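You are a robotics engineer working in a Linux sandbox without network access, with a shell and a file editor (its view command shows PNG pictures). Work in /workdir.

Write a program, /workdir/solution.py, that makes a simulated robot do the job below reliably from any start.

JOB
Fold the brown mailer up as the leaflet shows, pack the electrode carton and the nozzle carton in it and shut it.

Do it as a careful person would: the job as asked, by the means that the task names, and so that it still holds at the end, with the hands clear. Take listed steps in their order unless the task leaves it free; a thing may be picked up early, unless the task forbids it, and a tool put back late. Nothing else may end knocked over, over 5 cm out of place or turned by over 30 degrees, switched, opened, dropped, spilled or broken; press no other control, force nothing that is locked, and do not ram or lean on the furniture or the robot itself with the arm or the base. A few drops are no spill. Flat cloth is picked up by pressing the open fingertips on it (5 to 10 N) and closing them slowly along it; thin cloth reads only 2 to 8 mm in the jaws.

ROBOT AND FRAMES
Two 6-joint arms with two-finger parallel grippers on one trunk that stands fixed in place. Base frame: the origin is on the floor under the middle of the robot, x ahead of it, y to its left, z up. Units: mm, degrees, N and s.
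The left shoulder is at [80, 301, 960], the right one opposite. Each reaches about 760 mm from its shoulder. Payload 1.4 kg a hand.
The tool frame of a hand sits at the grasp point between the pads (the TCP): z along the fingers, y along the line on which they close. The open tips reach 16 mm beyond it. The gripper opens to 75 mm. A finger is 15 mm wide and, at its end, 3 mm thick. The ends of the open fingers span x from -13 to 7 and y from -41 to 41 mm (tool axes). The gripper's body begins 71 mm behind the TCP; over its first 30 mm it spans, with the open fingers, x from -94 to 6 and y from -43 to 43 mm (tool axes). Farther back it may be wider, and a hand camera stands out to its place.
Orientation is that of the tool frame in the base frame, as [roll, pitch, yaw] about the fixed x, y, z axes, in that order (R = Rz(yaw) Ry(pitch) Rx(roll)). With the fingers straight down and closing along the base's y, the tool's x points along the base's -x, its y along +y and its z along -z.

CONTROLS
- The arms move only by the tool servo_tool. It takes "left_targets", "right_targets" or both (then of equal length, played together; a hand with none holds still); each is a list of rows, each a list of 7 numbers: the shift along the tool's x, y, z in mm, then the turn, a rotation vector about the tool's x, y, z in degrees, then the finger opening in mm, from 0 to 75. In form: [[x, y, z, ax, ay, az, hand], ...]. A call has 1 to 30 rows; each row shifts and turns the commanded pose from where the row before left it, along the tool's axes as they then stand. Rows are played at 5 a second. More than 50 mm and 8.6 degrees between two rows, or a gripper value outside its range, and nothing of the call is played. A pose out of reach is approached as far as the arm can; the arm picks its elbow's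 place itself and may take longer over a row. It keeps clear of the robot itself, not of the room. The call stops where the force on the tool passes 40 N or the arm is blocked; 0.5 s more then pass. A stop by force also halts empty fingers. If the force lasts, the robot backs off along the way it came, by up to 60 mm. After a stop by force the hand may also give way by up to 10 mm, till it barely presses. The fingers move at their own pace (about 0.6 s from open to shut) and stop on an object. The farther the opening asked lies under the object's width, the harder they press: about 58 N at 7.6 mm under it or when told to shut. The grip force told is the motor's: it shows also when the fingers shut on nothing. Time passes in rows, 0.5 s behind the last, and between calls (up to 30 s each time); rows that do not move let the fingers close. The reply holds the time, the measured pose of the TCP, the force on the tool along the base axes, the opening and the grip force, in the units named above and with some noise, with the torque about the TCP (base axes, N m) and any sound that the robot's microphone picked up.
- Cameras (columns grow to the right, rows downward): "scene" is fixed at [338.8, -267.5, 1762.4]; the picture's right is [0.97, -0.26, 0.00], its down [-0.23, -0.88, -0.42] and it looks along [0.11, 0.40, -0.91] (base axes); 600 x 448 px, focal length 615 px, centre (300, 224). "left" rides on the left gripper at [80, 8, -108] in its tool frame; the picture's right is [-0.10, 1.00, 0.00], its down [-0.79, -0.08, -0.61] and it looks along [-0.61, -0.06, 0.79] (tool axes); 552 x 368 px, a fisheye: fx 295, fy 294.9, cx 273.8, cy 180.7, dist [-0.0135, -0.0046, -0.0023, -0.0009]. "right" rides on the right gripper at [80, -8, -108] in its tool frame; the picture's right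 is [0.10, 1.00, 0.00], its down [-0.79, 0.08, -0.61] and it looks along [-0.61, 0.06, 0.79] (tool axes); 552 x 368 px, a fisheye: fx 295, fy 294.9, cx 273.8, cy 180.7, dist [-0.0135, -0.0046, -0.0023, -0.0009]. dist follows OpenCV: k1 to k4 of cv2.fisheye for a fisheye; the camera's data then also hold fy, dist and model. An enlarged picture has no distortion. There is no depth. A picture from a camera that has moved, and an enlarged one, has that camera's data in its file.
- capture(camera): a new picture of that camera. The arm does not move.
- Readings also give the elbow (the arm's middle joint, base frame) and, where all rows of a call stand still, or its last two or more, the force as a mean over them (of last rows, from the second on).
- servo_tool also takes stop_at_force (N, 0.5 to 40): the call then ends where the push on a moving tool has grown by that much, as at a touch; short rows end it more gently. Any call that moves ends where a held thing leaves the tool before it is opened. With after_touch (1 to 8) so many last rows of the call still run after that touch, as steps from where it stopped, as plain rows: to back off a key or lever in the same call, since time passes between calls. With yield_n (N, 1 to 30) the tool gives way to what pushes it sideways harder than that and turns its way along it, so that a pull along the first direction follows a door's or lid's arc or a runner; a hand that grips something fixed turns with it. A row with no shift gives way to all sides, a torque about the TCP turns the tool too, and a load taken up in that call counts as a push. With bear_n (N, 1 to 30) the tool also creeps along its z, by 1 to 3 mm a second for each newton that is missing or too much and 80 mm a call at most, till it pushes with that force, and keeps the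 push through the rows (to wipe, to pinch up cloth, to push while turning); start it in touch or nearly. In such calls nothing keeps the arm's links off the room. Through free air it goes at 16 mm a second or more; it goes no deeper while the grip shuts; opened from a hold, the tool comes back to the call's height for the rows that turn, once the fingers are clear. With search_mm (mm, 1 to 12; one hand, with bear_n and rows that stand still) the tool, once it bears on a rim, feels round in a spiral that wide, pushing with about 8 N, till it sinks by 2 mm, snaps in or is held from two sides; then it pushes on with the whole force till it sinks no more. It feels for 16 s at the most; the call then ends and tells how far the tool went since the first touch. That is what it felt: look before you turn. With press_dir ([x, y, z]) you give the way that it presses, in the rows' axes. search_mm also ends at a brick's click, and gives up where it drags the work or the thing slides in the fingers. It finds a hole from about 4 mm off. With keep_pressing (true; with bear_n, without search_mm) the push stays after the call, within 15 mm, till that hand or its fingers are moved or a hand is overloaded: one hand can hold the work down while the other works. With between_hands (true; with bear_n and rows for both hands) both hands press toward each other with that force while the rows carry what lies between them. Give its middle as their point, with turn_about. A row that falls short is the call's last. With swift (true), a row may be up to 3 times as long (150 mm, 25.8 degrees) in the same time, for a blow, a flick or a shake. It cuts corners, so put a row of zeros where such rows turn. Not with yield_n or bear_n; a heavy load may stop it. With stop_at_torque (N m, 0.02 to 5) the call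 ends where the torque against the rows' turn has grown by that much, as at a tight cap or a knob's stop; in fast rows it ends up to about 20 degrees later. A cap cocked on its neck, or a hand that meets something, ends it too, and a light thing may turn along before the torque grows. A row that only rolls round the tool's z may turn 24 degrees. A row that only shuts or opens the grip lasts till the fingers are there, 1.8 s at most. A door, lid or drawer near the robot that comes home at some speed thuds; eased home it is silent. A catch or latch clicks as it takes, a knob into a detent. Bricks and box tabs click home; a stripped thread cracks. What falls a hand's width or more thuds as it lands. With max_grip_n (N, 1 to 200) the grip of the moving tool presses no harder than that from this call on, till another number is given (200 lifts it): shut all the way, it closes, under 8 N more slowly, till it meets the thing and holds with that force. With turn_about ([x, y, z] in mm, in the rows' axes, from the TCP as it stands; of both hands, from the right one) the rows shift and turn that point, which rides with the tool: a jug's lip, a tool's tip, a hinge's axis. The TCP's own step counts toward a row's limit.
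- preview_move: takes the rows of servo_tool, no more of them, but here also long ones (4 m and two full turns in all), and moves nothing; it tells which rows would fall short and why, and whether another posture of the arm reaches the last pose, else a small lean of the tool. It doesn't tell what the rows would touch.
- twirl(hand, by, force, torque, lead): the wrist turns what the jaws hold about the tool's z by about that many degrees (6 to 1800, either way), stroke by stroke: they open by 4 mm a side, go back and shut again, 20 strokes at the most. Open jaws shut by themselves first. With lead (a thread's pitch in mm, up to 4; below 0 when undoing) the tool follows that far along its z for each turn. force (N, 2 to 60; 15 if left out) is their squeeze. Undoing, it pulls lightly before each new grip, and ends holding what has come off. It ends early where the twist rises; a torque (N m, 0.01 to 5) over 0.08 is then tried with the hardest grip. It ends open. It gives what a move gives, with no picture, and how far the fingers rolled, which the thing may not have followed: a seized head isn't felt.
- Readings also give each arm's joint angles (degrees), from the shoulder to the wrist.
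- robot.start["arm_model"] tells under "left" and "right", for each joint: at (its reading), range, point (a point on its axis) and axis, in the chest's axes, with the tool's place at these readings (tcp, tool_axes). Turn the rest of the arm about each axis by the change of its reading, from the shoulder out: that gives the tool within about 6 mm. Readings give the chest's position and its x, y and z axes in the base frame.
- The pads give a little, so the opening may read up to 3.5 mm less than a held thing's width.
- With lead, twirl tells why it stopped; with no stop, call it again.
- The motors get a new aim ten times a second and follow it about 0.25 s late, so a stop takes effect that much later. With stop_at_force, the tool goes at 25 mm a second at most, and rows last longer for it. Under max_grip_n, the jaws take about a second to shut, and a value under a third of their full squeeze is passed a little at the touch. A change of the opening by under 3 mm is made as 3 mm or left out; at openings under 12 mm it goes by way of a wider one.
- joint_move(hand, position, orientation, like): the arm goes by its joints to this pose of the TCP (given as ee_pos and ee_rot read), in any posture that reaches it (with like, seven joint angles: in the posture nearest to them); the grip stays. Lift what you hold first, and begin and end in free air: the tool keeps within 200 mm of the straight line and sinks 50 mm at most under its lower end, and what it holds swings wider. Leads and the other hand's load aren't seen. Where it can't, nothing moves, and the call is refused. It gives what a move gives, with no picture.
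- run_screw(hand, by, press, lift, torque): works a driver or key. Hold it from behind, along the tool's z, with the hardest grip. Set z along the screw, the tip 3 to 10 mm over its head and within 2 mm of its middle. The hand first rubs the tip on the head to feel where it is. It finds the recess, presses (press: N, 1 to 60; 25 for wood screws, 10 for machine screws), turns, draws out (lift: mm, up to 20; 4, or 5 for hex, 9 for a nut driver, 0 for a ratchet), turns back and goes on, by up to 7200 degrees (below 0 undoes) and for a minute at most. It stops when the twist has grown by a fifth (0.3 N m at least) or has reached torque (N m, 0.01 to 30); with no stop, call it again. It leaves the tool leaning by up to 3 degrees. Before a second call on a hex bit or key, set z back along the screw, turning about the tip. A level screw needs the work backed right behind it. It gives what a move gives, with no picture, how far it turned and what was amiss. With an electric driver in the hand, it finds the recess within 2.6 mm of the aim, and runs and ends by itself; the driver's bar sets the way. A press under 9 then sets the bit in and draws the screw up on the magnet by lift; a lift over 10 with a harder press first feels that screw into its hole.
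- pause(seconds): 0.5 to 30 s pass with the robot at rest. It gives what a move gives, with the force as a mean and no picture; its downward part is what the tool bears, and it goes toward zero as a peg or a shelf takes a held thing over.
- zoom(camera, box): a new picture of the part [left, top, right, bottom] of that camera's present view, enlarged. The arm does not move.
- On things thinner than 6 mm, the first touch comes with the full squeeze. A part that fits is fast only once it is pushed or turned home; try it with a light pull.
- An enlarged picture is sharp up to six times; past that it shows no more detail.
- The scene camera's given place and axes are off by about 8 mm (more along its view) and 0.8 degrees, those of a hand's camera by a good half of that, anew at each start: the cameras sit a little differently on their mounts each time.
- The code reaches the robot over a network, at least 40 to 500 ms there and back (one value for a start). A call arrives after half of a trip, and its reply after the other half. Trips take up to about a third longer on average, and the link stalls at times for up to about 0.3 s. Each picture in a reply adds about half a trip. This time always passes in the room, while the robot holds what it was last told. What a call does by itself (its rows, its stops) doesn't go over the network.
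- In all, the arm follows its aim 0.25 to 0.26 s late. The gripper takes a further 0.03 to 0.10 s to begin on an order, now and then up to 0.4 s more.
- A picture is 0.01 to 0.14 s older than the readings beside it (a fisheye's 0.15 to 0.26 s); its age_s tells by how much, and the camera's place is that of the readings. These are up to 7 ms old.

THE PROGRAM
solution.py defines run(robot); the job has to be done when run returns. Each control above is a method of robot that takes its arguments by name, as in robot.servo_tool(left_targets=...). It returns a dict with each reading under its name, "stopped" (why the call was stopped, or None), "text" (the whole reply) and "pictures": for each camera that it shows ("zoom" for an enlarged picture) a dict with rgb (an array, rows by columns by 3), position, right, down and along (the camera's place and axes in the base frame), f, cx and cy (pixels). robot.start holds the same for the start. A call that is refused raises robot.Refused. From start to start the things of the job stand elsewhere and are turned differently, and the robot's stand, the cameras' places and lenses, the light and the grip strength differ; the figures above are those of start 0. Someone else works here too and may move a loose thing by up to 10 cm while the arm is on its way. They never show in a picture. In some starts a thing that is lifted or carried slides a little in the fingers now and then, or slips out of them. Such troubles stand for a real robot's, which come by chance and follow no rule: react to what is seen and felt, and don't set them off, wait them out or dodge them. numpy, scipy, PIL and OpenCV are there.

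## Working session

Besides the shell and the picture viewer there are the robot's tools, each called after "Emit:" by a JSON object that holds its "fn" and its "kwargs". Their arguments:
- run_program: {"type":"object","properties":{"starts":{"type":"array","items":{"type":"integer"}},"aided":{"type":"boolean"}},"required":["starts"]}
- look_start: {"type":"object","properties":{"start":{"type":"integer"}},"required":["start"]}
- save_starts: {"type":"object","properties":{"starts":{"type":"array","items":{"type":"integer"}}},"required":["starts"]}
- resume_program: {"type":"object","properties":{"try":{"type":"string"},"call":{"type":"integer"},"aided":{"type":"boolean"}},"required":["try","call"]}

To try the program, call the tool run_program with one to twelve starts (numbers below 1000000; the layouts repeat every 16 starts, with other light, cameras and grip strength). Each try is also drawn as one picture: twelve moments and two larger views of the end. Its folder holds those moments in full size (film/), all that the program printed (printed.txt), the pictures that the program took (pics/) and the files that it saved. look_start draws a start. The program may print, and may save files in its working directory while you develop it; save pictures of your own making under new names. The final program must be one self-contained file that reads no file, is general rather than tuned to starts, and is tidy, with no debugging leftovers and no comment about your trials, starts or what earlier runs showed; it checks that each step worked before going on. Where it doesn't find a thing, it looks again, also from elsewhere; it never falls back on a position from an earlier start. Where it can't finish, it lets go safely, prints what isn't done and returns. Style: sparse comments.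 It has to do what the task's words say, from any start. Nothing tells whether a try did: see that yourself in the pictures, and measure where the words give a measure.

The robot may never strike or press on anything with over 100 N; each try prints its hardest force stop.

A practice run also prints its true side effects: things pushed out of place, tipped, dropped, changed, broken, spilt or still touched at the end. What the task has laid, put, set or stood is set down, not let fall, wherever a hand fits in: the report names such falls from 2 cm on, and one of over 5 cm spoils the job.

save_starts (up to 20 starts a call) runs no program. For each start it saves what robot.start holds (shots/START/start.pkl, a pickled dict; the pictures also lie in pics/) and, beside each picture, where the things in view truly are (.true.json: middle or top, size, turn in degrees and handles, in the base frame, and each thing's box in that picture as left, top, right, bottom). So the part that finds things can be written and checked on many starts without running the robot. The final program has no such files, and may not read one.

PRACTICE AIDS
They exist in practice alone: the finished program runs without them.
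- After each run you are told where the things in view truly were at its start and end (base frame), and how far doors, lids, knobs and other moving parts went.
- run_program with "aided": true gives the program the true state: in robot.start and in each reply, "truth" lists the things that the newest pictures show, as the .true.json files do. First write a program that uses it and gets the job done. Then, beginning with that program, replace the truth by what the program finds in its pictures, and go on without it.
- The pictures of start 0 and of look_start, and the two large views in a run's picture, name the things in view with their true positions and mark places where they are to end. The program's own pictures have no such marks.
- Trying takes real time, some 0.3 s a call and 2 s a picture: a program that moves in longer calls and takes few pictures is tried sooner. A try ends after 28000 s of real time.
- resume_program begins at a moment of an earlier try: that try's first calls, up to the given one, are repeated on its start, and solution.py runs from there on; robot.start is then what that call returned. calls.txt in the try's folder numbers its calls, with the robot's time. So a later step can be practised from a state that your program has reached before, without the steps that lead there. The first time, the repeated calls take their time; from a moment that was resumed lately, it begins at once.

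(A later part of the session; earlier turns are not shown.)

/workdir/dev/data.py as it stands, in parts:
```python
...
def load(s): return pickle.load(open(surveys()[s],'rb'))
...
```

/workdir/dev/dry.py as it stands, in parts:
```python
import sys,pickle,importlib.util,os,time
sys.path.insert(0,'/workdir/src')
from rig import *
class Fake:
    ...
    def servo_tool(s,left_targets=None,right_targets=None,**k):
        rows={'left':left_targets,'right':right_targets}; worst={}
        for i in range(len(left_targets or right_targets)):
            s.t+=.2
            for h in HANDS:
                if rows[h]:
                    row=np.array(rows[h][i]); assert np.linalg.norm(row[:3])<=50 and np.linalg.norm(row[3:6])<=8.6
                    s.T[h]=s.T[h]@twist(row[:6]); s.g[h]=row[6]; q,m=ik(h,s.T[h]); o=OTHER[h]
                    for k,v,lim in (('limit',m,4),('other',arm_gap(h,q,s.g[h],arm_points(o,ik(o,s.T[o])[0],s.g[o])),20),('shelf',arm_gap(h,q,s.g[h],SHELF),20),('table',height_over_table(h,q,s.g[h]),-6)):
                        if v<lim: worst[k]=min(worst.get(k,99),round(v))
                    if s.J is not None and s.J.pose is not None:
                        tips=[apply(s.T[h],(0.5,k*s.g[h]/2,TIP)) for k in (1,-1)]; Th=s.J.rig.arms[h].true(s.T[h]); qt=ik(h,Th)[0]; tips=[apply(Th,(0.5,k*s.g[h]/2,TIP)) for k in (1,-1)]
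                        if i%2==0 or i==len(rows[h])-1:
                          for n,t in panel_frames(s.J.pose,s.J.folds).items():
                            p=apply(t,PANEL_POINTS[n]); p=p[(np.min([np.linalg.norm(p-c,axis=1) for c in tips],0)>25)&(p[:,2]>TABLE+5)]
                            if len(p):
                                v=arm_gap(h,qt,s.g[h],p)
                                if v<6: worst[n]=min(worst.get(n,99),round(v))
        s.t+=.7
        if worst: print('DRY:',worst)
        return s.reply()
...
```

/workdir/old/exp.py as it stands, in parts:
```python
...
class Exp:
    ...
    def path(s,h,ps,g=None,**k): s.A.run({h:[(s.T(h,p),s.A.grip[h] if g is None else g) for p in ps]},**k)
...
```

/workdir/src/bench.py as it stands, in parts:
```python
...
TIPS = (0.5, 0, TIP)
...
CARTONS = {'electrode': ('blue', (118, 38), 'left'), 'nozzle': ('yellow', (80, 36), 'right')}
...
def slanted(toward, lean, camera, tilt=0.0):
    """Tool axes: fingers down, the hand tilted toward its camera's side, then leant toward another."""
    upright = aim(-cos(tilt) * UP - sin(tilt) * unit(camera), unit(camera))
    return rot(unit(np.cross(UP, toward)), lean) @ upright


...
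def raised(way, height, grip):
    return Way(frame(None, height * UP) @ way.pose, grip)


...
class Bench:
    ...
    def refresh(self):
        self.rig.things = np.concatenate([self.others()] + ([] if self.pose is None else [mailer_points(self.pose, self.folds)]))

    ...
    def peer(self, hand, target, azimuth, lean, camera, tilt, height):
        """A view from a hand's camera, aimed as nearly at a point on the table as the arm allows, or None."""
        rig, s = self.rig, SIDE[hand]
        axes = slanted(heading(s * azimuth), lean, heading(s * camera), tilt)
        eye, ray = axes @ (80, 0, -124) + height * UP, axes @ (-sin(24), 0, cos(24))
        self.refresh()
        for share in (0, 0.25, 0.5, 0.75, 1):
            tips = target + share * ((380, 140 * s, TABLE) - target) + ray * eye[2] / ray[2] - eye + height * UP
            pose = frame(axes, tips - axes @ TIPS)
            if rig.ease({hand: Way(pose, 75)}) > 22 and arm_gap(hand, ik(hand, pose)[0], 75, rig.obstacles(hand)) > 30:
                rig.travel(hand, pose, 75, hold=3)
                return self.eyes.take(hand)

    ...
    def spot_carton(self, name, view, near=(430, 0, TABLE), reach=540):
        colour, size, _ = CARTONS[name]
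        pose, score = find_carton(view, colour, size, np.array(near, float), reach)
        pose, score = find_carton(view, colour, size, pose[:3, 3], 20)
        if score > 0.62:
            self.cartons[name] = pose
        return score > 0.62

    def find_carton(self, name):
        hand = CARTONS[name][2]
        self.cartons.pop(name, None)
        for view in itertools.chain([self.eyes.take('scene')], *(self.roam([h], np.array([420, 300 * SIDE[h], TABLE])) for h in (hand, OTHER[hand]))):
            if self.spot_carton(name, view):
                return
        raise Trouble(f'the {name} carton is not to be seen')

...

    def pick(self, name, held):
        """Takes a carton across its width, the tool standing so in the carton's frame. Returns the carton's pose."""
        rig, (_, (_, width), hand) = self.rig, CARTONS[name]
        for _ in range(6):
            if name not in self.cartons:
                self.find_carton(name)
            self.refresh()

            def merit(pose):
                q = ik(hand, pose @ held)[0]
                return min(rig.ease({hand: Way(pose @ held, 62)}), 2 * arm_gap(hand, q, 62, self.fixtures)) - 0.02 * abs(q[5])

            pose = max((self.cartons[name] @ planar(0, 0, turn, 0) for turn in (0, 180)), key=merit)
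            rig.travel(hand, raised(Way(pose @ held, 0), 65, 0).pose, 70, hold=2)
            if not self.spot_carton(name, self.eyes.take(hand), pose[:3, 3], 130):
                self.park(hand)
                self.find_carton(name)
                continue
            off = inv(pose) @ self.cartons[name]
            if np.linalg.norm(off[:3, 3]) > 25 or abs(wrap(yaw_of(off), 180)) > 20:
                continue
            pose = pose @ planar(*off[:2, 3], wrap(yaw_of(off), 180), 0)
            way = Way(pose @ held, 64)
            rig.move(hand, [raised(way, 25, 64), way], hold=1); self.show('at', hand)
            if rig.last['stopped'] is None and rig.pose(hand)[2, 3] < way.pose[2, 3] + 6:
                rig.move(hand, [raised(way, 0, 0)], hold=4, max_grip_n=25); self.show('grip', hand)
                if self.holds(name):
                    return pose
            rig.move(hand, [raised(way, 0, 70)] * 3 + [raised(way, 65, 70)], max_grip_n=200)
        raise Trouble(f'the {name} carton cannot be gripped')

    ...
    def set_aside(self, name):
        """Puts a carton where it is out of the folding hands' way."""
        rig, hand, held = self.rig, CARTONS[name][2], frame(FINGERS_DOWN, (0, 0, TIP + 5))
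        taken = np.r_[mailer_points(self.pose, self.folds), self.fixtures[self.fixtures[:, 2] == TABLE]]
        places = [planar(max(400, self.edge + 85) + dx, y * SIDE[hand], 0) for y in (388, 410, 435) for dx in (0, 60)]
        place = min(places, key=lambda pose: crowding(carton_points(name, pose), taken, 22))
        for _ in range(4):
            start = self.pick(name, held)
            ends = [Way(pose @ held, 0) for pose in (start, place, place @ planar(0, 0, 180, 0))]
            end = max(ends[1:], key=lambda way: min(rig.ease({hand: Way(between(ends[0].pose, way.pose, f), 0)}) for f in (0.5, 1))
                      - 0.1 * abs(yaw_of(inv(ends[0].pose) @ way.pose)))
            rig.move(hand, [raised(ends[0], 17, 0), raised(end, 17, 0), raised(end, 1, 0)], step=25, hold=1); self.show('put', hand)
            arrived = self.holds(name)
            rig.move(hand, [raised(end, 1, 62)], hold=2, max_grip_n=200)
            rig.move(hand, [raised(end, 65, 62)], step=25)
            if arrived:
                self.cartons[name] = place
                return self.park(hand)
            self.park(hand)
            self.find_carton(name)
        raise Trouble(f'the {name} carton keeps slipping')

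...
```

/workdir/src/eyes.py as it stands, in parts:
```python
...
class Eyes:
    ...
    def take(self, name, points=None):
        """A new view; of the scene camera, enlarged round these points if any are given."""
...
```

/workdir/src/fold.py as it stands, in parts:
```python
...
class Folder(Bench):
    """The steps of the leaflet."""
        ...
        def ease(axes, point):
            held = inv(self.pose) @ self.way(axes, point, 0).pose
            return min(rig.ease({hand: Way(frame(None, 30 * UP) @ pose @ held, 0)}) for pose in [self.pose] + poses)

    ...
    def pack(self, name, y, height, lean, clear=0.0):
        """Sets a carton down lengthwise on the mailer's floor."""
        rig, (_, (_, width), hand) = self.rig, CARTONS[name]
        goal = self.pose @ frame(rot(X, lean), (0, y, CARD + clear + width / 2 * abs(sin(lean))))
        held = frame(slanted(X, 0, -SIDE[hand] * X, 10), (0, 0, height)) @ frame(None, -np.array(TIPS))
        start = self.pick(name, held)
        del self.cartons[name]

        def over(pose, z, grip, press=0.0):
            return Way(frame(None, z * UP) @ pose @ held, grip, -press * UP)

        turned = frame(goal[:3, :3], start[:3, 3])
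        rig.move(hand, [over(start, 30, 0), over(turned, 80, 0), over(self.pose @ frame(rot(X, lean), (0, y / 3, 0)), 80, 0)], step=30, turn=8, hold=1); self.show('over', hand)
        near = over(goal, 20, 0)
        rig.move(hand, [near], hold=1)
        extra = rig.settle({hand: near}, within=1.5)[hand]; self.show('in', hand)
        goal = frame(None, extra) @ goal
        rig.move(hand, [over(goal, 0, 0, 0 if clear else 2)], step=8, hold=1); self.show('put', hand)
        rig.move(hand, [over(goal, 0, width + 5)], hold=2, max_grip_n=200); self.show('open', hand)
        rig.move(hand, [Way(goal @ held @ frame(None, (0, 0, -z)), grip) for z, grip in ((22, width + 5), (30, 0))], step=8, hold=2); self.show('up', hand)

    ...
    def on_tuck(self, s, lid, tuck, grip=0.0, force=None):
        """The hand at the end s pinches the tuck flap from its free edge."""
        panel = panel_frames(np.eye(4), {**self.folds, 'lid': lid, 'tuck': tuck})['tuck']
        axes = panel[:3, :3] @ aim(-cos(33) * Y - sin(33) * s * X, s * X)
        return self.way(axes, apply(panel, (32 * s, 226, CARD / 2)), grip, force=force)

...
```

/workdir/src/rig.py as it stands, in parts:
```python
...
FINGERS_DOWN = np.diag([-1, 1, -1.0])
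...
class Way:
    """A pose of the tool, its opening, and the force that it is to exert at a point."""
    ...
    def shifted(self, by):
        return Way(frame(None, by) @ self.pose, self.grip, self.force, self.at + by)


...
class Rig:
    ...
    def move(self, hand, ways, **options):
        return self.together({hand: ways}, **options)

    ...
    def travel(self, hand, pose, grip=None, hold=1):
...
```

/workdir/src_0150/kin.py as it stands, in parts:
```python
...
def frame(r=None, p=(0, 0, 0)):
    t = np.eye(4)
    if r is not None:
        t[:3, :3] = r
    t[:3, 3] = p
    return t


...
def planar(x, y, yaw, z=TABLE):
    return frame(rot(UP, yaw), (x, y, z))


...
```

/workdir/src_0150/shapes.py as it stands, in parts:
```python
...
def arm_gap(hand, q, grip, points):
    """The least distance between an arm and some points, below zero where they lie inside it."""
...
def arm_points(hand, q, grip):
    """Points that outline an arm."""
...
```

```bash
cd /workdir; python3 - <<'E'
s=open('src/bench.py').read()
s=s.replace("""        for share in (0, 0.25, 0.5, 0.75, 1):
            tips = target + share * ((380, 140 * s, TABLE) - target) + ray * eye[2] / ray[2] - eye + height * UP
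""","""        for dx, dy in sorted(itertools.product(range(-120, 121, 30), range(-70, 141, 35)), key=lambda d: np.hypot(*d)):
            tips = target + (dx, dy * s, 0) + ray * eye[2] / ray[2] - eye + height * UP
""")
a=s.index('    def pick(self'); b=s.index("            if not self.spot_carton(name, self.eyes.take(hand)")
s=s[:a]+'''    def pick(self, name, holds):
        """Takes a carton across its width by the first of these holds (tool poses in its frame) that is within easy reach."""
        rig, hand = self.rig, CARTONS[name][2]

        def merit(option):
            ways = [raised(Way(option[0] @ option[1], 0), z, 62) for z in (0, 60)]
            q = ik(hand, ways[0].pose)[0]
            return min(24, *(rig.ease({hand: way}) for way in ways), 2 * arm_gap(hand, q, 62, self.fixtures)) - 0.01 * abs(q[5])

        for _ in range(6):
            if name not in self.cartons:
                self.find_carton(name)
            self.refresh()
            options = [(self.cartons[name] @ planar(0, 0, turn, 0), held) for held in holds for turn in (0, 180)]
            pose, held = options[np.argmax([merit(option) - 1.5 * (k // 2) for k, option in enumerate(options)])]
            rig.travel(hand, raised(Way(pose @ held, 0), 60, 0).pose, 70, hold=2)
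'''+s[b:]
s=s.replace("                    return pose\n            rig.move(hand, [raised(way, 0, 70)] * 3 + [raised(way, 65, 70)]","                    return pose, held\n            rig.move(hand, [raised(way, 0, 70)] * 3 + [raised(way, 60, 70)]")
s=s.replace("""        rig, hand, held = self.rig, CARTONS[name][2], frame(FINGERS_DOWN, (0, 0, TIP + 5))
""","""        rig, hand = self.rig, CARTONS[name][2]
        holds = [frame(slanted(Y, lean, -X, tilt), (0, 0, 5 + abs(lean) / 2)) @ frame(None, -np.array(TIPS))
                 for lean, tilt in ((0, 0), (0, 14), (0, 26), (7, 14), (-7, 14), (12, 26), (-12, 26))]
""")
s=s.replace("            start = self.pick(name, held)\n","            start, held = self.pick(name, holds)\n")
open('src/bench.py','w').write(s)
s=open('src/fold.py').read()
s=s.replace("        start = self.pick(name, held)\n","        start, _ = self.pick(name, [held])\n")
open('src/fold.py','w').write(s)
E
(python3 dev/dry2.py prepare,walls,ears,sides,fill,shut 1 4 5 12 > /tmp/a.txt 2>&1 &  python3 dev/dry2.py prepare,walls,ears,sides,fill,shut 2 8 11 14 > /tmp/b.txt 2>&1; wait); cat /tmp/a.txt /tmp/b.txt | sed 's/DRAG [^D]*\]\]//g' | cut -c1-420
```

```text
== start 1 edge 261 foot 696.0
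prepare 133  
walls 265 {'tuck': -1} {'tuck': -3} {'lid': -6, 'tuck': -4, 'right wing': -6} {'lid': -4, 'tuck': -1, 'right wing': -4, 'other': 17} {'other': 17} {'lid': -12, 'tuck': -14, 'right wing': -5, 'back': 2, 'left wing': -2} {'back': 2, 'lid': -12, 'tuck': -14, 'right wing': -5, 'left wing': -2} {'back': 2, 'lid': -12, 'tuck': -14, 'right wing': -5, 'left wing': -2} {'back': 2, 'lid': -12, 'tuck': -14, 'right wing': -5, 'l
ears 347 {'front': 0} {'front': 0} {'front': 0} {'front': 0} {'right back ear': 2, 'right front ear': -2} {'right front ear': -2, 'right back ear': 2} {'right front ear': -3, 'right back ear': 2} {'right back ear': 0} {'right back ear': 0} {'right back ear': 0} {'front': 2} {'front': 0} {'front': 0} {'front': 0} {'front': 0} {'left back ear': 2, 'left front ear': -2} {'left front ear': -2, 'left back ear': 2} {'left 
sides 484 {'left inner': -3} {'left inner': 4} {'other': 14} {'other': 7, 'left back ear': 3, 'left front ear': 3, 'left wing': 6, 'lid': 4} {'other': 16, 'lid': 4, 'left front ear': -5, 'left back ear': -3, 'left wing': 4} {'lid': 4, 'left front ear': -3, 'left back ear': -3, 'left wing': 4} {'lid': 4, 'left front ear': -3, 'left back ear': -3, 'left wing': 4} {'other': 19, 'lid': 4, 'left front ear': -4, 'left back
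fill 556 {'front': -5} {'front': -4} {'front': 5}
 shut TROUBLE the left hand cannot reach [481.  65. 973.]
cpu 26
== start 4 edge 309 foot 750.0
prepare 134  
walls 267 {'tuck': -1} {'tuck': -3} {'lid': -6, 'tuck': -4, 'right wing': -6} {'lid': -4, 'tuck': -1, 'right wing': -4, 'other': 17} {'other': 17} {'lid': -12, 'tuck': -14, 'right wing': -5, 'back': 2, 'left wing': -2} {'back': 2, 'lid': -12, 'tuck': -14, 'right wing': -5, 'left wing': -2} {'back': 2, 'lid': -12, 'tuck': -14, 'right wing': -5, 'left wing': -2} {'back': 2, 'lid': -12, 'tuck': -14, 'right wing': -5, 'l
ears 349 {'front': 0} {'front': 0} {'front': 0} {'front': 0} {'right back ear': 2, 'right front ear': -2} {'right front ear': -2, 'right back ear': 2} {'right front ear': -3, 'right back ear': 2} {'right back ear': 0} {'right back ear': 0} {'right back ear': 0} {'front': 2} {'front': 0} {'front': 0} {'front': 0} {'front': 0} {'left back ear': 2, 'left front ear': -2} {'left front ear': -2, 'left back ear': 2} {'left 
sides 485 {'left inner': -3} {'left inner': 4} {'other': 14} {'other': 7, 'left back ear': 3, 'left front ear': 3, 'left wing': 6, 'lid': 4} {'other': 16, 'lid': 4, 'left front ear': -5, 'left back ear': -3, 'left wing': 4} {'lid': 4, 'left front ear': -3, 'left back ear': -3, 'left wing': 4} {'lid': 4, 'left front ear': -3, 'left back ear': -3, 'left wing': 4} {'other': 19, 'lid': 4, 'left front ear': -4, 'left back
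fill 556 {'front': -5} {'front': -4} {'front': 5}
 shut TROUBLE the left hand cannot reach [481.  65. 973.]
cpu 26
== start 5 edge 150 foot 549.0
prepare 139 {'shelf': 6} {'shelf': 6} {'shelf': 6}   
walls 270 {'tuck': -1} {'tuck': -3} {'lid': -6, 'tuck': -4, 'right wing': -6} {'lid': -4, 'tuck': -1, 'right wing': -4, 'other': 16} {'other': 16} {'lid': -12, 'tuck': -14, 'right wing': -5, 'back': 2, 'left wing': -2} {'back': 2, 'lid': -12, 'tuck': -14, 'right wing': -5, 'left wing': -2} {'back': 2, 'lid': -12, 'tuck': -14, 'right wing': -5, 'left wing': -2} {'back': 2, 'lid': -12, 'tuck': -14, 'right wing': -5, 'l
ears 353 {'front': 0} {'front': 0} {'front': 0} {'front': 0} {'right back ear': 2, 'right front ear': -2} {'right front ear': -2, 'right back ear': 2} {'right front ear': -3, 'right back ear': 2} {'right back ear': 0} {'right back ear': 0} {'right back ear': 0} {'front': 2} {'front': 0} {'front': 0} {'front': 0} {'front': 0} {'left back ear': 2, 'left front ear': -2} {'left front ear': -2, 'left back ear': 2} {'left 
sides 490 {'left inner': -3} {'left inner': 4} {'other': 14} {'other': 4, 'left back ear': 3, 'left front ear': 3, 'left wing': 6, 'lid': 4} {'other': 12, 'lid': 4, 'left front ear': -5, 'left back ear': -3, 'left wing': 4} {'other': 18, 'lid': 4, 'left front ear': -3, 'left back ear': -3, 'left wing': 4} {'other': 18, 'lid': 4, 'left front ear': -3, 'left back ear': -3, 'left wing': 4} {'other': 15, 'lid': 4, 'left 
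fill 561 {'front': -5} {'front': -4} {'front': 5}
shut 727 {'limit': 1} {'limit': 3} {'tuck': 0} {'tuck': -5} {'tuck': 0, 'right wing': -3} {'tuck': 0, 'right wing': -8, 'lid': 5} {'tuck': 0, 'right wing': -8} {'tuck': -5} {'tuck': -2} {'tuck': 0} {'tuck': -5} {'tuck': 0, 'left wing': -3} {'left wing': -8, 'tuck': 0, 'lid': 5} {'left wing': -8, 'tuck': 0} {'tuck': -5} {'front': 3} {'front': 2} {'front': 2} {'tuck': -6} {'tuck': -5} {'tuck': -4, 'lid': 2} {'other': 1
cpu 42
== start 12 edge 324.0 foot 744.0
prepare 145   
walls 278 {'tuck': -1} {'tuck': -3} {'lid': -6, 'tuck': -4, 'right wing': -6} {'lid': -4, 'tuck': -1, 'right wing': -4, 'other': 17} {'other': 17} {'lid': -12, 'tuck': -14, 'right wing': -5, 'back': 2, 'left wing': -2} {'back': 2, 'lid': -12, 'tuck': -14, 'right wing': -5, 'left wing': -2} {'back': 2, 'lid': -12, 'tuck': -14, 'right wing': -5, 'left wing': -2} {'back': 2, 'lid': -12, 'tuck': -14, 'right wing': -5, 'l
ears 360 {'front': 0} {'front': 0} {'front': 0} {'front': 0} {'right back ear': 2, 'right front ear': -2} {'right front ear': -2, 'right back ear': 2} {'right front ear': -3, 'right back ear': 2} {'right back ear': 0} {'right back ear': 0} {'right back ear': 0} {'front': 2} {'front': 0} {'front': 0} {'front': 0} {'front': 0} {'left back ear': 2, 'left front ear': -2} {'left front ear': -2, 'left back ear': 2} {'left 
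sides 496 {'left inner': -3} {'left inner': 4} {'other': 14} {'other': 7, 'left back ear': 3, 'left front ear': 3, 'left wing': 6, 'lid': 4} {'other': 16, 'lid': 4, 'left front ear': -5, 'left back ear': -3, 'left wing': 4} {'lid': 4, 'left front ear': -3, 'left back ear': -3, 'left wing': 4} {'lid': 4, 'left front ear': -3, 'left back ear': -3, 'left wing': 4} {'other': 19, 'lid': 4, 'left front ear': -4, 'left back
fill 567 {'front': -5} {'front': -4} {'front': 5}
 shut TROUBLE the left hand cannot reach [481.  65. 973.]
cpu 27
== start 2 edge 309 foot 753.0
prepare 145   
walls 278 {'tuck': -1} {'tuck': -3} {'lid': -6, 'tuck': -4, 'right wing': -6} {'lid': -4, 'tuck': -1, 'right wing': -4, 'other': 17} {'other': 17} {'lid': -12, 'tuck': -14, 'right wing': -5, 'back': 2, 'left wing': -2} {'back': 2, 'lid': -12, 'tuck': -14, 'right wing': -5, 'left wing': -2} {'back': 2, 'lid': -12, 'tuck': -14, 'right wing': -5, 'left wing': -2} {'back': 2, 'lid': -12, 'tuck': -14, 'right wing': -5, 'l
ears 360 {'front': 0} {'front': 0} {'front': 0} {'front': 0} {'right back ear': 2, 'right front ear': -2} {'right front ear': -2, 'right back ear': 2} {'right front ear': -3, 'right back ear': 2} {'right back ear': 0} {'right back ear': 0} {'right back ear': 0} {'front': 2} {'front': 0} {'front': 0} {'front': 0} {'front': 0} {'left back ear': 2, 'left front ear': -2} {'left front ear': -2, 'left back ear': 2} {'left 
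sides 496 {'left inner': -3} {'left inner': 4} {'other': 14} {'other': 7, 'left back ear': 3, 'left front ear': 3, 'left wing': 6, 'lid': 4} {'other': 16, 'lid': 4, 'left front ear': -5, 'left back ear': -3, 'left wing': 4} {'lid': 4, 'left front ear': -3, 'left back ear': -3, 'left wing': 4} {'lid': 4, 'left front ear': -3, 'left back ear': -3, 'left wing': 4} {'other': 19, 'lid': 4, 'left front ear': -4, 'left back
fill 567 {'front': -5} {'front': -4} {'front': 5}
 shut TROUBLE the left hand cannot reach [481.  65. 973.]
cpu 27
== start 8 edge 150 foot 558.0
prepare 135 sights left [True, False, True, True] sights right [True, False, True, True]   
walls 268 {'tuck': -1} {'tuck': -3} {'lid': -6, 'tuck': -4, 'right wing': -6} {'lid': -4, 'tuck': -1, 'right wing': -4, 'other': 16} {'other': 16} {'limit': 4} {'lid': -12, 'tuck': -14, 'right wing': -5, 'back': 2, 'left wing': -2} {'back': 2, 'lid': -12, 'tuck': -14, 'right wing': -5, 'left wing': -2} {'back': 2, 'lid': -12, 'tuck': -14, 'right wing': -5, 'left wing': -2} {'back': 2, 'lid': -12, 'tuck': -14, 'right 
ears 350 {'front': 0} {'front': 0} {'front': 0} {'front': 0} {'right back ear': 2, 'right front ear': -2} {'right front ear': -2, 'right back ear': 2} {'right front ear': -3, 'right back ear': 2} {'right back ear': 0} {'right back ear': 0} {'right back ear': 0} {'front': 2} {'front': 0} {'front': 0} {'front': 0} {'front': 0} {'left back ear': 2, 'left front ear': -2} {'left front ear': -2, 'left back ear': 2} {'left 
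sides 487 {'left inner': -3} {'left inner': 4} {'other': 14} {'other': 4, 'left back ear': 3, 'left front ear': 3, 'left wing': 6, 'lid': 4} {'other': 13, 'lid': 4, 'left front ear': -5, 'left back ear': -3, 'left wing': 4} {'other': 18, 'lid': 4, 'left front ear': -3, 'left back ear': -3, 'left wing': 4} {'other': 18, 'lid': 4, 'left front ear': -3, 'left back ear': -3, 'left wing': 4} {'other': 16, 'lid': 4, 'left 
fill 558 {'front': -5} {'front': -4} {'front': 5}
 shut TROUBLE the left hand cannot reach [464.  65. 973.]
cpu 27
== start 11 edge 261 foot 654.0
prepare 133  
walls 265 {'tuck': -1} {'tuck': -3} {'lid': -6, 'tuck': -4, 'right wing': -6} {'lid': -4, 'tuck': -1, 'right wing': -4, 'other': 17} {'other': 17} {'lid': -12, 'tuck': -14, 'right wing': -5, 'back': 2, 'left wing': -2} {'back': 2, 'lid': -12, 'tuck': -14, 'right wing': -5, 'left wing': -2} {'back': 2, 'lid': -12, 'tuck': -14, 'right wing': -5, 'left wing': -2} {'back': 2, 'lid': -12, 'tuck': -14, 'right wing': -5, 'l
ears 348 {'front': 0} {'front': 0} {'front': 0} {'front': 0} {'right back ear': 2, 'right front ear': -2} {'right front ear': -2, 'right back ear': 2} {'right front ear': -3, 'right back ear': 2} {'right back ear': 0} {'right back ear': 0} {'right back ear': 0} {'front': 2} {'front': 0} {'front': 0} {'front': 0} {'front': 0} {'left back ear': 2, 'left front ear': -2} {'left front ear': -2, 'left back ear': 2} {'left 
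sides 485 {'left inner': -3} {'left inner': 4} {'other': 14} {'other': 7, 'left back ear': 3, 'left front ear': 3, 'left wing': 6, 'lid': 4} {'other': 16, 'lid': 4, 'left front ear': -5, 'left back ear': -3, 'left wing': 4} {'lid': 4, 'left front ear': -3, 'left back ear': -3, 'left wing': 4} {'lid': 4, 'left front ear': -3, 'left back ear': -3, 'left wing': 4} {'other': 19, 'lid': 4, 'left front ear': -4, 'left back
fill 556 {'front': -5} {'front': -4} {'front': 5}
 shut TROUBLE the left hand cannot reach [481.  65. 973.]
cpu 27
== start 14 edge 219.0 foot 657.0
prepare 132  
walls 266 {'tuck': -1} {'tuck': -3} {'lid': -6, 'tuck': -4, 'right wing': -6} {'lid': -4, 'tuck': -1, 'right wing': -4, 'other': 16} {'other': 16} {'lid': -12, 'tuck': -14, 'right wing': -5, 'back': 2, 'left wing': -2} {'back': 2, 'lid': -12, 'tuck': -14, 'right wing': -5, 'left wing': -2} {'back': 2, 'lid': -12, 'tuck': -14, 'right wing': -5, 'left wing': -2} {'back': 2, 'lid': -12, 'tuck': -14, 'right wing': -5, 'l
ears 346 {'front': 0} {'front': 0} {'front': 0} {'front': 0} {'right back ear': 2, 'right front ear': -2} {'right front ear': -2, 'right back ear': 2} {'right front ear': -3, 'right back ear': 2} {'right back ear': 0} {'right back ear': 0} {'right back ear': 0} {'front': 2} {'front': 0} {'front': 0} {'front': 0} {'front': 0} {'left back ear': 2, 'left front ear': -2} {'left front ear': -2, 'left back ear': 2} {'left 
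sides 482 {'left inner': -3} {'left inner': 4} {'other': 14} {'other': 7, 'left back ear': 3, 'left front ear': 3, 'left wing': 6, 'lid': 4} {'other': 16, 'lid': 4, 'left front ear': -5, 'left back ear': -3, 'left wing': 4} {'lid': 4, 'left front ear': -3, 'left back ear': -3, 'left wing': 4} {'lid': 4, 'left front ear': -3, 'left back ear': -3, 'left wing': 4} {'other': 19, 'lid': 4, 'left front ear': -4, 'left back
fill 553 {'front': -5} {'front': -4} {'front': 5}
 shut TROUBLE the left hand cannot reach [481.  65. 973.]
cpu 28
```

```bash
cd /workdir; python3 - <<'E'
s=open('dev/dry.py').read()
a=s.index("                    if s.J is not None and s.J.pose is not None:"); b=s.index("        s.t+=.7")
s=s[:a]+"""                    if s.J is not None and len(s.J.fixtures):
                        v=arm_gap(h,q,s.g[h],s.J.fixtures)
                        if v<12: worst['fixture']=min(worst.get('fixture',99),round(v))
"""+s[b:]
s=s.replace("(('limit',m,4),('other',arm_gap(h,q,s.g[h],arm_points(o,ik(o,s.T[o])[0],s.g[o])),20)","(('limit',m,4),('other',arm_gap(h,q,s.g[h],arm_points(o,ik(o,s.T[o])[0],s.g[o])),12)").replace("SHELF),20)","SHELF),14)")
s=s.replace("        if worst: print('DRY:',worst)","        if worst: print('DRY:',next(f.name for f in __import__('traceback').extract_stack()[::-1] if f.filename.endswith(('fold.py','bench.py'))),worst)")
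open('dev/dry.py','w').write(s)
import sys; sys.path.insert(0,'/workdir/src')
from fold import *
import pickle
np.set_printoptions(precision=0,suppress=True)
class R: start=pickle.load(open('/workdir/shots/14/start.pkl','rb'))
rig=Rig(R); J=Folder(rig)
for x in (385,405):
  for lid in (-12,0,12):
    J.pose=planar(x,0,-90); J.folds=dict(front=90,back=90,lid=lid,tuck=0)
    w=J.on_tuck(-1,lid,0,36); w2=w.shifted(J.pose[:3,:3]@(-25,0,45))
    print(x,lid,w.pose[:3,3],*ik('left',w.pose),*ik('left',w2.pose))
E
grep -h "lid=" runs/059*/printed.txt runs/058*/printed.txt runs/048*/printed.txt runs/044*/printed.txt runs/030*/printed.txt | cut -c1-150 | head -24
```

```text
385 -12 [464.  40. 927.] [ 25.  52.  44.  80.  55. -60.] 8.48495441230753 [ 22.  54.  29.  94.  55. -63.] -6.073282779178157
385 0 [436.  40. 930.] [ 29.  31.  78.  54.  61. -57.] 34.20210130452081 [ 26.  29.  71.  64.  61. -60.] 23.519559544660737
385 12 [409.  40. 927.] [ 33.  17. 101.  34.  69. -55.] 54.11469224977955 [ 30.  13.  96.  44.  67. -58.] 43.53232938487368
405 -12 [484.  40. 927.] [ 24.  67.  14.  95.  55. -61.] -16.430240976123905 [ 22.  62.  14. 101.  55. -64.] -29.03714006066439
405 0 [456.  40. 930.] [ 27.  36.  71.  57.  61. -58.] 30.86164487099738 [ 25.  34.  63.  68.  60. -61.] 20.093729001313335
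405 12 [429.  40. 927.] [ 32.  21.  96.  36.  68. -57.] 52.20168943470546 [ 28.  17.  90.  46.  67. -60.] 41.82147510921625
263 hold [ 33  34 177] [ 1 -1 15] g1.9/58 413,5,742/-89/0 tuck=2.3 lid=9.2
265 60 [-98  18 116] [-2  4 -1] g0.0/45 413,5,741/-89/0 Lwing=51.3 tuck=-0.8 lid=11.5
266 top [-50  23 121] [-1 -1  0] g0.0/45 413,6,742/-89/1 Lwing=159.9 lid=12.9
268 off [-99  15 117] [ 0 -4  1] g0.0/45 413,6,742/-89/0 Lwing=86.9 lid=11.5
275 wall [-41 -54  44] [-3 -2  9] g2.4/59 413,6,741/-90/0 tuck=0.8 front=90.1 lid=-1.7
276 bend [ 33  67 177] [0 1 5] g2.2/58  tuck=30.4 lid=-8.9
277 bend [ 32  74 171] [0 1 3] g2.2/58 413,6,741/-89/0 tuck=60.6 lid=-16.8 back=88.0
278 bend [ 33  81 161] [ 1 -1  4] g1.9/58  tuck=84.9 lid=-22.9
279 bend [ 33  86 153] [ 2 -1  3] g1.9/58  tuck=102.1 lid=-26.7 back=87.0
281 back [ 32  51 173] [2 3 0] g1.9/58 413,6,742/-90/0 tuck=62.2 lid=-6.6 back=88.6
286 open [ 33   7 164] [0 1 0] g34.0/0 412,6,741/-90/0 tuck=54.6 lid=7.4 back=90.3 Ltop=94.5
291 half [  6 -37 121] [ 2 -6  6] g56.4/4 422,9,741/-89/0 tuck=-4.0 lid=55.7 Lwing=88.1 Rinner=84.9
292 pinch [  6 -29 114] [-1  1  3] g52.9/3 439,11,741/-89/0 tuck=4.1 lid=59.3 Rtop=94.2 Linner=85.1
293 pinch [  6 -26 111] [0 1 3] g48.1/0 445,11,741/-89/0 tuck=6.3 lid=60.8
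294 pinch [  5 -21 109] [-1  1  3] g42.4/1 452,10,741/-90/0 tuck=8.9 lid=62.0
295 pinch [  5 -17 107] [-1  2  1] g35.6/1 458,11,741/-90/0 lid=63.0
297 enter [  4 -20  98] [-1  0  2] g35.6/0  tuck=14.2 lid=66.0
298 enter [  4 -22  92] [0 0 1] g35.4/0  tuck=19.6 lid=67.5
299 open [  6 -29  90] [-2  2  0] g49.4/0  lid=65.8 back=91.3
300 off [  6 -32 140] [ 0  1 -2] g49.4/0  lid=43.5
301 shut [  0  -4 130] [1 0 0] g0.0/45 482,16,741/-92/0 tuck=16.9 lid=37.3 Lwing=87.0
231 at [379 -11  11] [0 0 1] g61.8/0  lid=-3.7 tuck=-0.6
247 hold [-20  31 173] [ 0  0 14] g1.9/59 413,6,742/-90/0 lid=11.2
249 60 [ 98  21 117] [ 3  6 -2] g0.0/38 413,6,741/-90/0 Rwing=50.8 tuck=-3.3 lid=13.4
```

```bash
cd /workdir; ls; ls src dev; wc -l src/*.py dev/lab.py dev/dry.py dev/dry2.py; cat src/kin.py src/shapes.py
```

```text
dev
geo.py
mont.py
old
pics
rect.py
runs
shots
solution.py
src
src_0150
start0
v
dev:
__pycache__
blank.py
cal14.pkl
cal3.pkl
cal4.pkl
calib0.py
data.py
draw.py
dry.py
dry2.py
feas.py
hist.py
hist2.py
lab.py
o_ear.py
o_ear2.py
o_tuck.py
o_wing.py
o_wing2.py
o_wing3.py
opt.py
t_cal.py
t_cal2.py
t_cal3.py
t_cal4.py
t_cal5.py
t_cal6.py
t_col.py
t_hv.py
t_lens.py
t_res.py
t_set.py
t_tip.py

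src:
__pycache__
bench.py
cam.py
eyes.py
fold.py
kin.py
rig.py
see.py
shapes.py
  365 src/bench.py
   49 src/cam.py
  116 src/eyes.py
  401 src/fold.py
  135 src/kin.py
  227 src/rig.py
  307 src/see.py
  152 src/shapes.py
   92 dev/lab.py
   42 dev/dry.py
   47 dev/dry2.py
 1933 total
import numpy as np
from scipy.spatial.transform import Rotation as Ro

HANDS = ('left', 'right')
SIDE = {'left': 1.0, 'right': -1.0}
TABLE = 740.0
Q_LO = np.array([-148, -88, 2, -88, 2, -118.0])
Q_HI = np.array([173, 118, 175, 88, 178, 118.0])
Q_REF = np.array([0, 0, 90, 90, 90, 0.0])
UP = np.array([0, 0, 1.0])


def log(*words):
    print(*words)


def unit(v):
    v = np.asarray(v, float)
    return v / np.linalg.norm(v)


def rot(axis, deg):
    x, y, z = axis
    k = np.array([[0, -z, y], [z, 0, -x], [-y, x, 0.0]])
    a = np.radians(deg)
    return np.eye(3) + np.sin(a) * k + (1 - np.cos(a)) * (k @ k)


def frame(r=None, p=(0, 0, 0)):
    t = np.eye(4)
    if r is not None:
        t[:3, :3] = r
    t[:3, 3] = p
    return t


def inv(t):
    return frame(t[:3, :3].T, -t[:3, :3].T @ t[:3, 3])


def apply(t, p):
    return np.asarray(p, float) @ t[:3, :3].T + t[:3, 3]


def about(point, axis, deg):
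    r = rot(axis, deg)
    return frame(r, np.asarray(point, float) - r @ point)


def twist(v):
    return frame(Ro.from_rotvec(v[3:6], degrees=True).as_matrix(), v[:3])


def untwist(t):
    return np.r_[t[:3, 3], Ro.from_matrix(t[:3, :3]).as_rotvec(degrees=True)]


def planar(x, y, yaw, z=TABLE):
    return frame(rot(UP, yaw), (x, y, z))


def yaw_of(t):
    return np.degrees(np.arctan2(t[1, 0], t[0, 0]))


def wrap(a, period=360.0):
    return (a + period / 2) % period - period / 2


def joint_axes(hand):
    s = SIDE[hand]
    points = np.array([[60, 0, 919], [80, 0, 960], [80, 0, 1224], [325, 0, 1284],
                       [364.5, 0, 1210], [325, 0, 1174.7]]) + [0, 300 * s, 0]
    axes = np.array([[0, 0, -s], [0, 1, 0], [0, 1, 0], [0, 1, 0], [s, 0, 0], [0, 0, s]])
    return points, axes, frame(np.diag([-1, 1, -1.0]), (281, 300 * s, 1043.7))


def fk(hand, q, full=False):
    points, axes, tool = joint_axes(hand)
    t, ps, axs = np.eye(4), [], []
    for p, a, d in zip(points, axes, q - Q_REF):
        ps.append(apply(t, p))
        axs.append(t[:3, :3] @ a)
        t = t @ about(p, a, d)
    return (t @ tool, np.array(ps), np.array(axs)) if full else t @ tool


def ik(hand, t):
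    """Elbow-up joint angles for a tool pose, and the margin (degrees) to the nearest limit."""
    s = SIDE[hand]
    r = t[:3, :3]
    wrist = apply(t, (-44, 0, -166.3)) - (60, 300 * s, 960)
    heading = np.degrees(np.arctan2(wrist[1], wrist[0]))
    m = rot(UP, -heading) @ r @ np.diag([-1, 1, -1.0])
    pitch, roll, spin = Ro.from_matrix(m).as_euler('YXZ', degrees=True)
    u = np.hypot(wrist[0], wrist[1]) - 20 + 74 * np.sin(np.radians(pitch))
    v = wrist[2] + 74 * np.cos(np.radians(pitch))
    d, fore = np.hypot(u, v), np.hypot(245, 60)
    c = (d * d - 264 ** 2 - fore ** 2) / (2 * 264 * fore)
    bend = np.arccos(np.clip(c, -1, 1))
    q2 = np.degrees(np.arctan2(u, v) - np.arctan2(fore * np.sin(bend), 264 + fore * np.cos(bend)))
    q3 = np.degrees(bend) + 13.76
    q = np.array([-s * heading, q2, q3, 180 + pitch - q2 - q3, 90 + s * roll, s * spin])
    return q, joint_margin(q) - max(0.0, d - 264 - fore)


def joint_margin(q):
    return min((q - Q_LO).min(), (Q_HI - q).min(), q[2] - 30)


def joints(reply, hand):
    return np.array(reply[hand + '_joint angles'], float)[[0, 1, 3, 4, 5, 6]]


def read_pose(reply, hand):
    return frame(Ro.from_euler('xyz', reply[hand + '_ee_rot'], degrees=True).as_matrix(),
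                 reply[hand + '_ee_pos'])


def between(a, b, f):
    turn = Ro.from_matrix(a[:3, :3].T @ b[:3, :3]).as_rotvec()
    return frame(a[:3, :3] @ Ro.from_rotvec(turn * f).as_matrix(), a[:3, 3] + f * (b[:3, 3] - a[:3, 3]))


def aim(along, back):
    """Tool axes with the fingers along one direction and the camera side toward another."""
    z = unit(along)
    x = unit(np.asarray(back, float) - z * (z @ back))
    return np.column_stack([x, np.cross(z, x), z])


def jacobian(hand, q, point):
    """Metres of a point's motion, and turn, for each radian of each joint."""
    _, p, a = fk(hand, q, True)
    return np.vstack([np.cross(a, (point - p) / 1000).T, a.T])
from kin import *
import cv2
from scipy.spatial import ConvexHull

# The blank's frame: origin under the middle of its floor, x along the long side, y toward the lid.
CARD = 3.0
EAR = [(85, 55.2), (129, 55.2), (132.7, 59), (132.7, 93), (108, 107.4), (85, 109.3)]
WING = [(76.8, 113.5), (86, 115), (95, 119), (104, 125.5), (113, 135.5), (121, 146), (127.7, 156.5),
        (127.7, 187), (76.8, 204.7)]
INNER = [(154, -49), (211.7, -46), (211.7, -10), (214.7, -8), (214.7, 8), (211.7, 10), (211.7, 46), (154, 49)]
END = {1: 'right', -1: 'left'}


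def mirrored(half):
    return half + [(-x, y) for x, y in half[::-1]]


def make_panels():
    """name: (parent, a point of its crease, the crease's axis, outline in the flat blank), parents first."""
    panels = {
        'floor': (None, None, None, mirrored([(88.3, -51.5), (88.3, 51.5)])),
        'front': ('floor', (0, -51.5), (-1, 0),
                  mirrored([(3, -100.7), (8.5, -104.5), (11, -111), (85, -111), (85, -51.5)])),
        'back': ('floor', (0, 51.5), (1, 0), mirrored([(85, 51.5), (85, 109.8)])),
        'lid': ('back', (0, 109.8), (1, 0), mirrored([(76.8, 109.8), (76.8, 210)])),
        'tuck': ('lid', (0, 210), (1, 0),
                 mirrored([(73, 210), (73, 241), (71.4, 249), (66.8, 256), (60, 260.6), (52, 262.2)])),
    }
    for s, end in END.items():
        for name, parent, x, outline in (
                ('front ear', 'front', 85, [(x, -y) for x, y in EAR[::-1]]),
                ('back ear', 'back', 85, EAR),
                ('wing', 'lid', 76.8, WING),
                ('outer', 'floor', 88.3, [(88.3, -53.3), (147.3, -53.3), (147.3, 53.3), (88.3, 53.3)]),
                ('top', end + ' outer', 147.3, [(147.3, -49.3), (154, -49), (154, 49), (147.3, 49.3)]),
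                ('inner', end + ' top', 154, INNER)):
            panels[f'{end} {name}'] = (parent, (s * x, 0), (0, -s), [(s * a, b) for a, b in outline][::s])
    return {k: (p, c, a, np.array(o, float)) for k, (p, c, a, o) in panels.items()}


PANELS = make_panels()


def panel_frames(pose, folds):
    """Where each panel's flat-blank coordinates lie once the creases are folded by these angles."""
    out = {}
    for name, (parent, crease, axis, _) in PANELS.items():
        out[name] = pose if parent is None else out[parent] @ about((*crease, CARD / 2), (*axis, 0), folds.get(name, 0))
    return out


def level(points, z):
    return np.column_stack([points, np.full(len(points), float(z))])


def fill(outline, step):
    """Points on and inside a polygon."""
    rim = [a + (b - a) * f for a, b in zip(outline, np.roll(outline, -1, 0))
           for f in np.arange(0, 1, 1 / np.ceil(np.linalg.norm(b - a) / step))]
    lo, hi = outline.min(0), outline.max(0)
    grid = np.mgrid[lo[0]:hi[0]:step, lo[1]:hi[1]:step].reshape(2, -1).T
    contour = outline.astype(np.float32)
    return np.array(rim + [p for p in grid if cv2.pointPolygonTest(contour, tuple(p), True) > step / 3])


PANEL_POINTS = {name: level(fill(p[3], 7.0), CARD / 2) for name, p in PANELS.items()}


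def mailer_points(pose, folds):
    return np.concatenate([apply(t, PANEL_POINTS[name]) for name, t in panel_frames(pose, folds).items()])


def block(x0, x1, y0, y1, z0, z1):
    return np.array([(x, y, z) for x in (x0, x1) for y in (y0, y1) for z in (z0, z1)], float)


def faces(corners):
    return np.unique(ConvexHull(corners).equations.round(5), axis=0)


def shell(x0, x1, y0, y1, z0, z1, step):
    """Points on the faces of a block."""
    axes = [np.linspace(a, b, int((b - a) / step) + 2) for a, b in ((x0, x1), (y0, y1), (z0, z1))]
    p = np.stack(np.meshgrid(*axes), -1).reshape(-1, 3)
    return p[((p == (x0, y0, z0)) | (p == (x1, y1, z1))).any(1)]


TIP = 16.0
FINGER_RINGS = [block(x, 6.5, 0, thick, z, z) for z, x, thick in
                ((TIP, -5.5, 3), (-7, -28, 6), (-29, -53, 14), (-54, -94, 24), (-71, -94, 24))]
FINGER = [np.concatenate(pair) for pair in zip(FINGER_RINGS, FINGER_RINGS[1:])]
BODY = {hand: [block(-94, 6, -43, 43, -95, -71), block(-94, -74, -15, 15, -125, -95),
               block(-20, 80, 8 * s - 5, 8 * s + 5, -127, -117), block(70, 101, 8 * s - 15, 8 * s + 15, -137, -100)]
        for hand, s in SIDE.items()}
FINGER_FACES = [faces(part) for part in FINGER]
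BODY_FACES = {hand: [faces(part) for part in parts] for hand, parts in BODY.items()}
SHELF = shell(60, 160, -410, 410, 830, 893, 20)


def links(hand, q):
    """The tool's pose and the arm behind the gripper as capsules (end, end, radius)."""
    tool, p, a = fk(hand, q, True)
    wrist = apply(tool, (-44, 0, -166.3))
    ahead = a[4] * SIDE[hand]
    knee = p[2] + 50 * unit(np.cross(p[3] - p[2], a[2]))
    return tool, [(apply(tool, (-44, 0, -115)), wrist, 31), (wrist, wrist + 70 * ahead, 34),
                  (p[3] - 15 * a[3], p[3] + 15 * a[3], 38), (p[3], wrist + 55 * ahead, 25), (knee, p[3], 38),
                  (p[2] - 20 * a[2], p[2] + 20 * a[2], 52)]


def finger_gap(tool, grip, points):
    local = (points - tool[:3, 3]) @ tool[:3, :3]
    local[:, 1] = abs(local[:, 1]) - grip / 2
    return np.min([(local @ f[:, :3].T + f[:, 3]).max(1) for f in FINGER_FACES], 0)


def arm_gap(hand, q, grip, points):
    """The least distance between an arm and some points, below zero where they lie inside it."""
    tool, capsules = links(hand, q)
    gap = np.inf
    for a, b, radius in capsules:
        along = np.clip((points - a) @ (b - a) / ((b - a) @ (b - a)), 0, 1)
        gap = min(gap, np.linalg.norm(points - a - along[:, None] * (b - a), axis=1).min() - radius)
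    local = (points - tool[:3, 3]) @ tool[:3, :3]
    near = (abs(local - (0, 0, -60)) < (150, 110, 130)).all(1)
    if near.any():
        gap = min(gap, finger_gap(tool, grip, points[near]).min(),
                  *((local[near] @ f[:, :3].T + f[:, 3]).max(1).min() for f in BODY_FACES[hand]))
    return min(gap, 50.0)


def hand_corners(hand, grip):
    finger = np.concatenate(FINGER_RINGS)[::2] + (0, grip / 2, 0)
    return np.concatenate([finger, finger * (1, -1, 1)] + BODY[hand])


def height_over_table(hand, q, grip):
    tool, capsules = links(hand, q)
    return min(apply(tool, hand_corners(hand, grip))[:, 2].min(), *(min(a[2], b[2]) - r for a, b, r in capsules)) - TABLE


BALL = np.array([unit(v) for v in np.mgrid[-1:2, -1:2, -1:2].reshape(3, -1).T if v.any()])


def arm_points(hand, q, grip):
    """Points that outline an arm."""
    tool, capsules = links(hand, q)
    corners = hand_corners(hand, grip)
    halfway = [(corners[:-k] + corners[k:]) / 2 for k in (1, 2, 4)]
    balls = [a + (b - a) * f + r * BALL for a, b, r in capsules
             for f in np.linspace(0, 1, int(np.linalg.norm(b - a) / 35) + 2)]
    return np.concatenate([apply(tool, np.concatenate([corners] + halfway))] + balls)
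```

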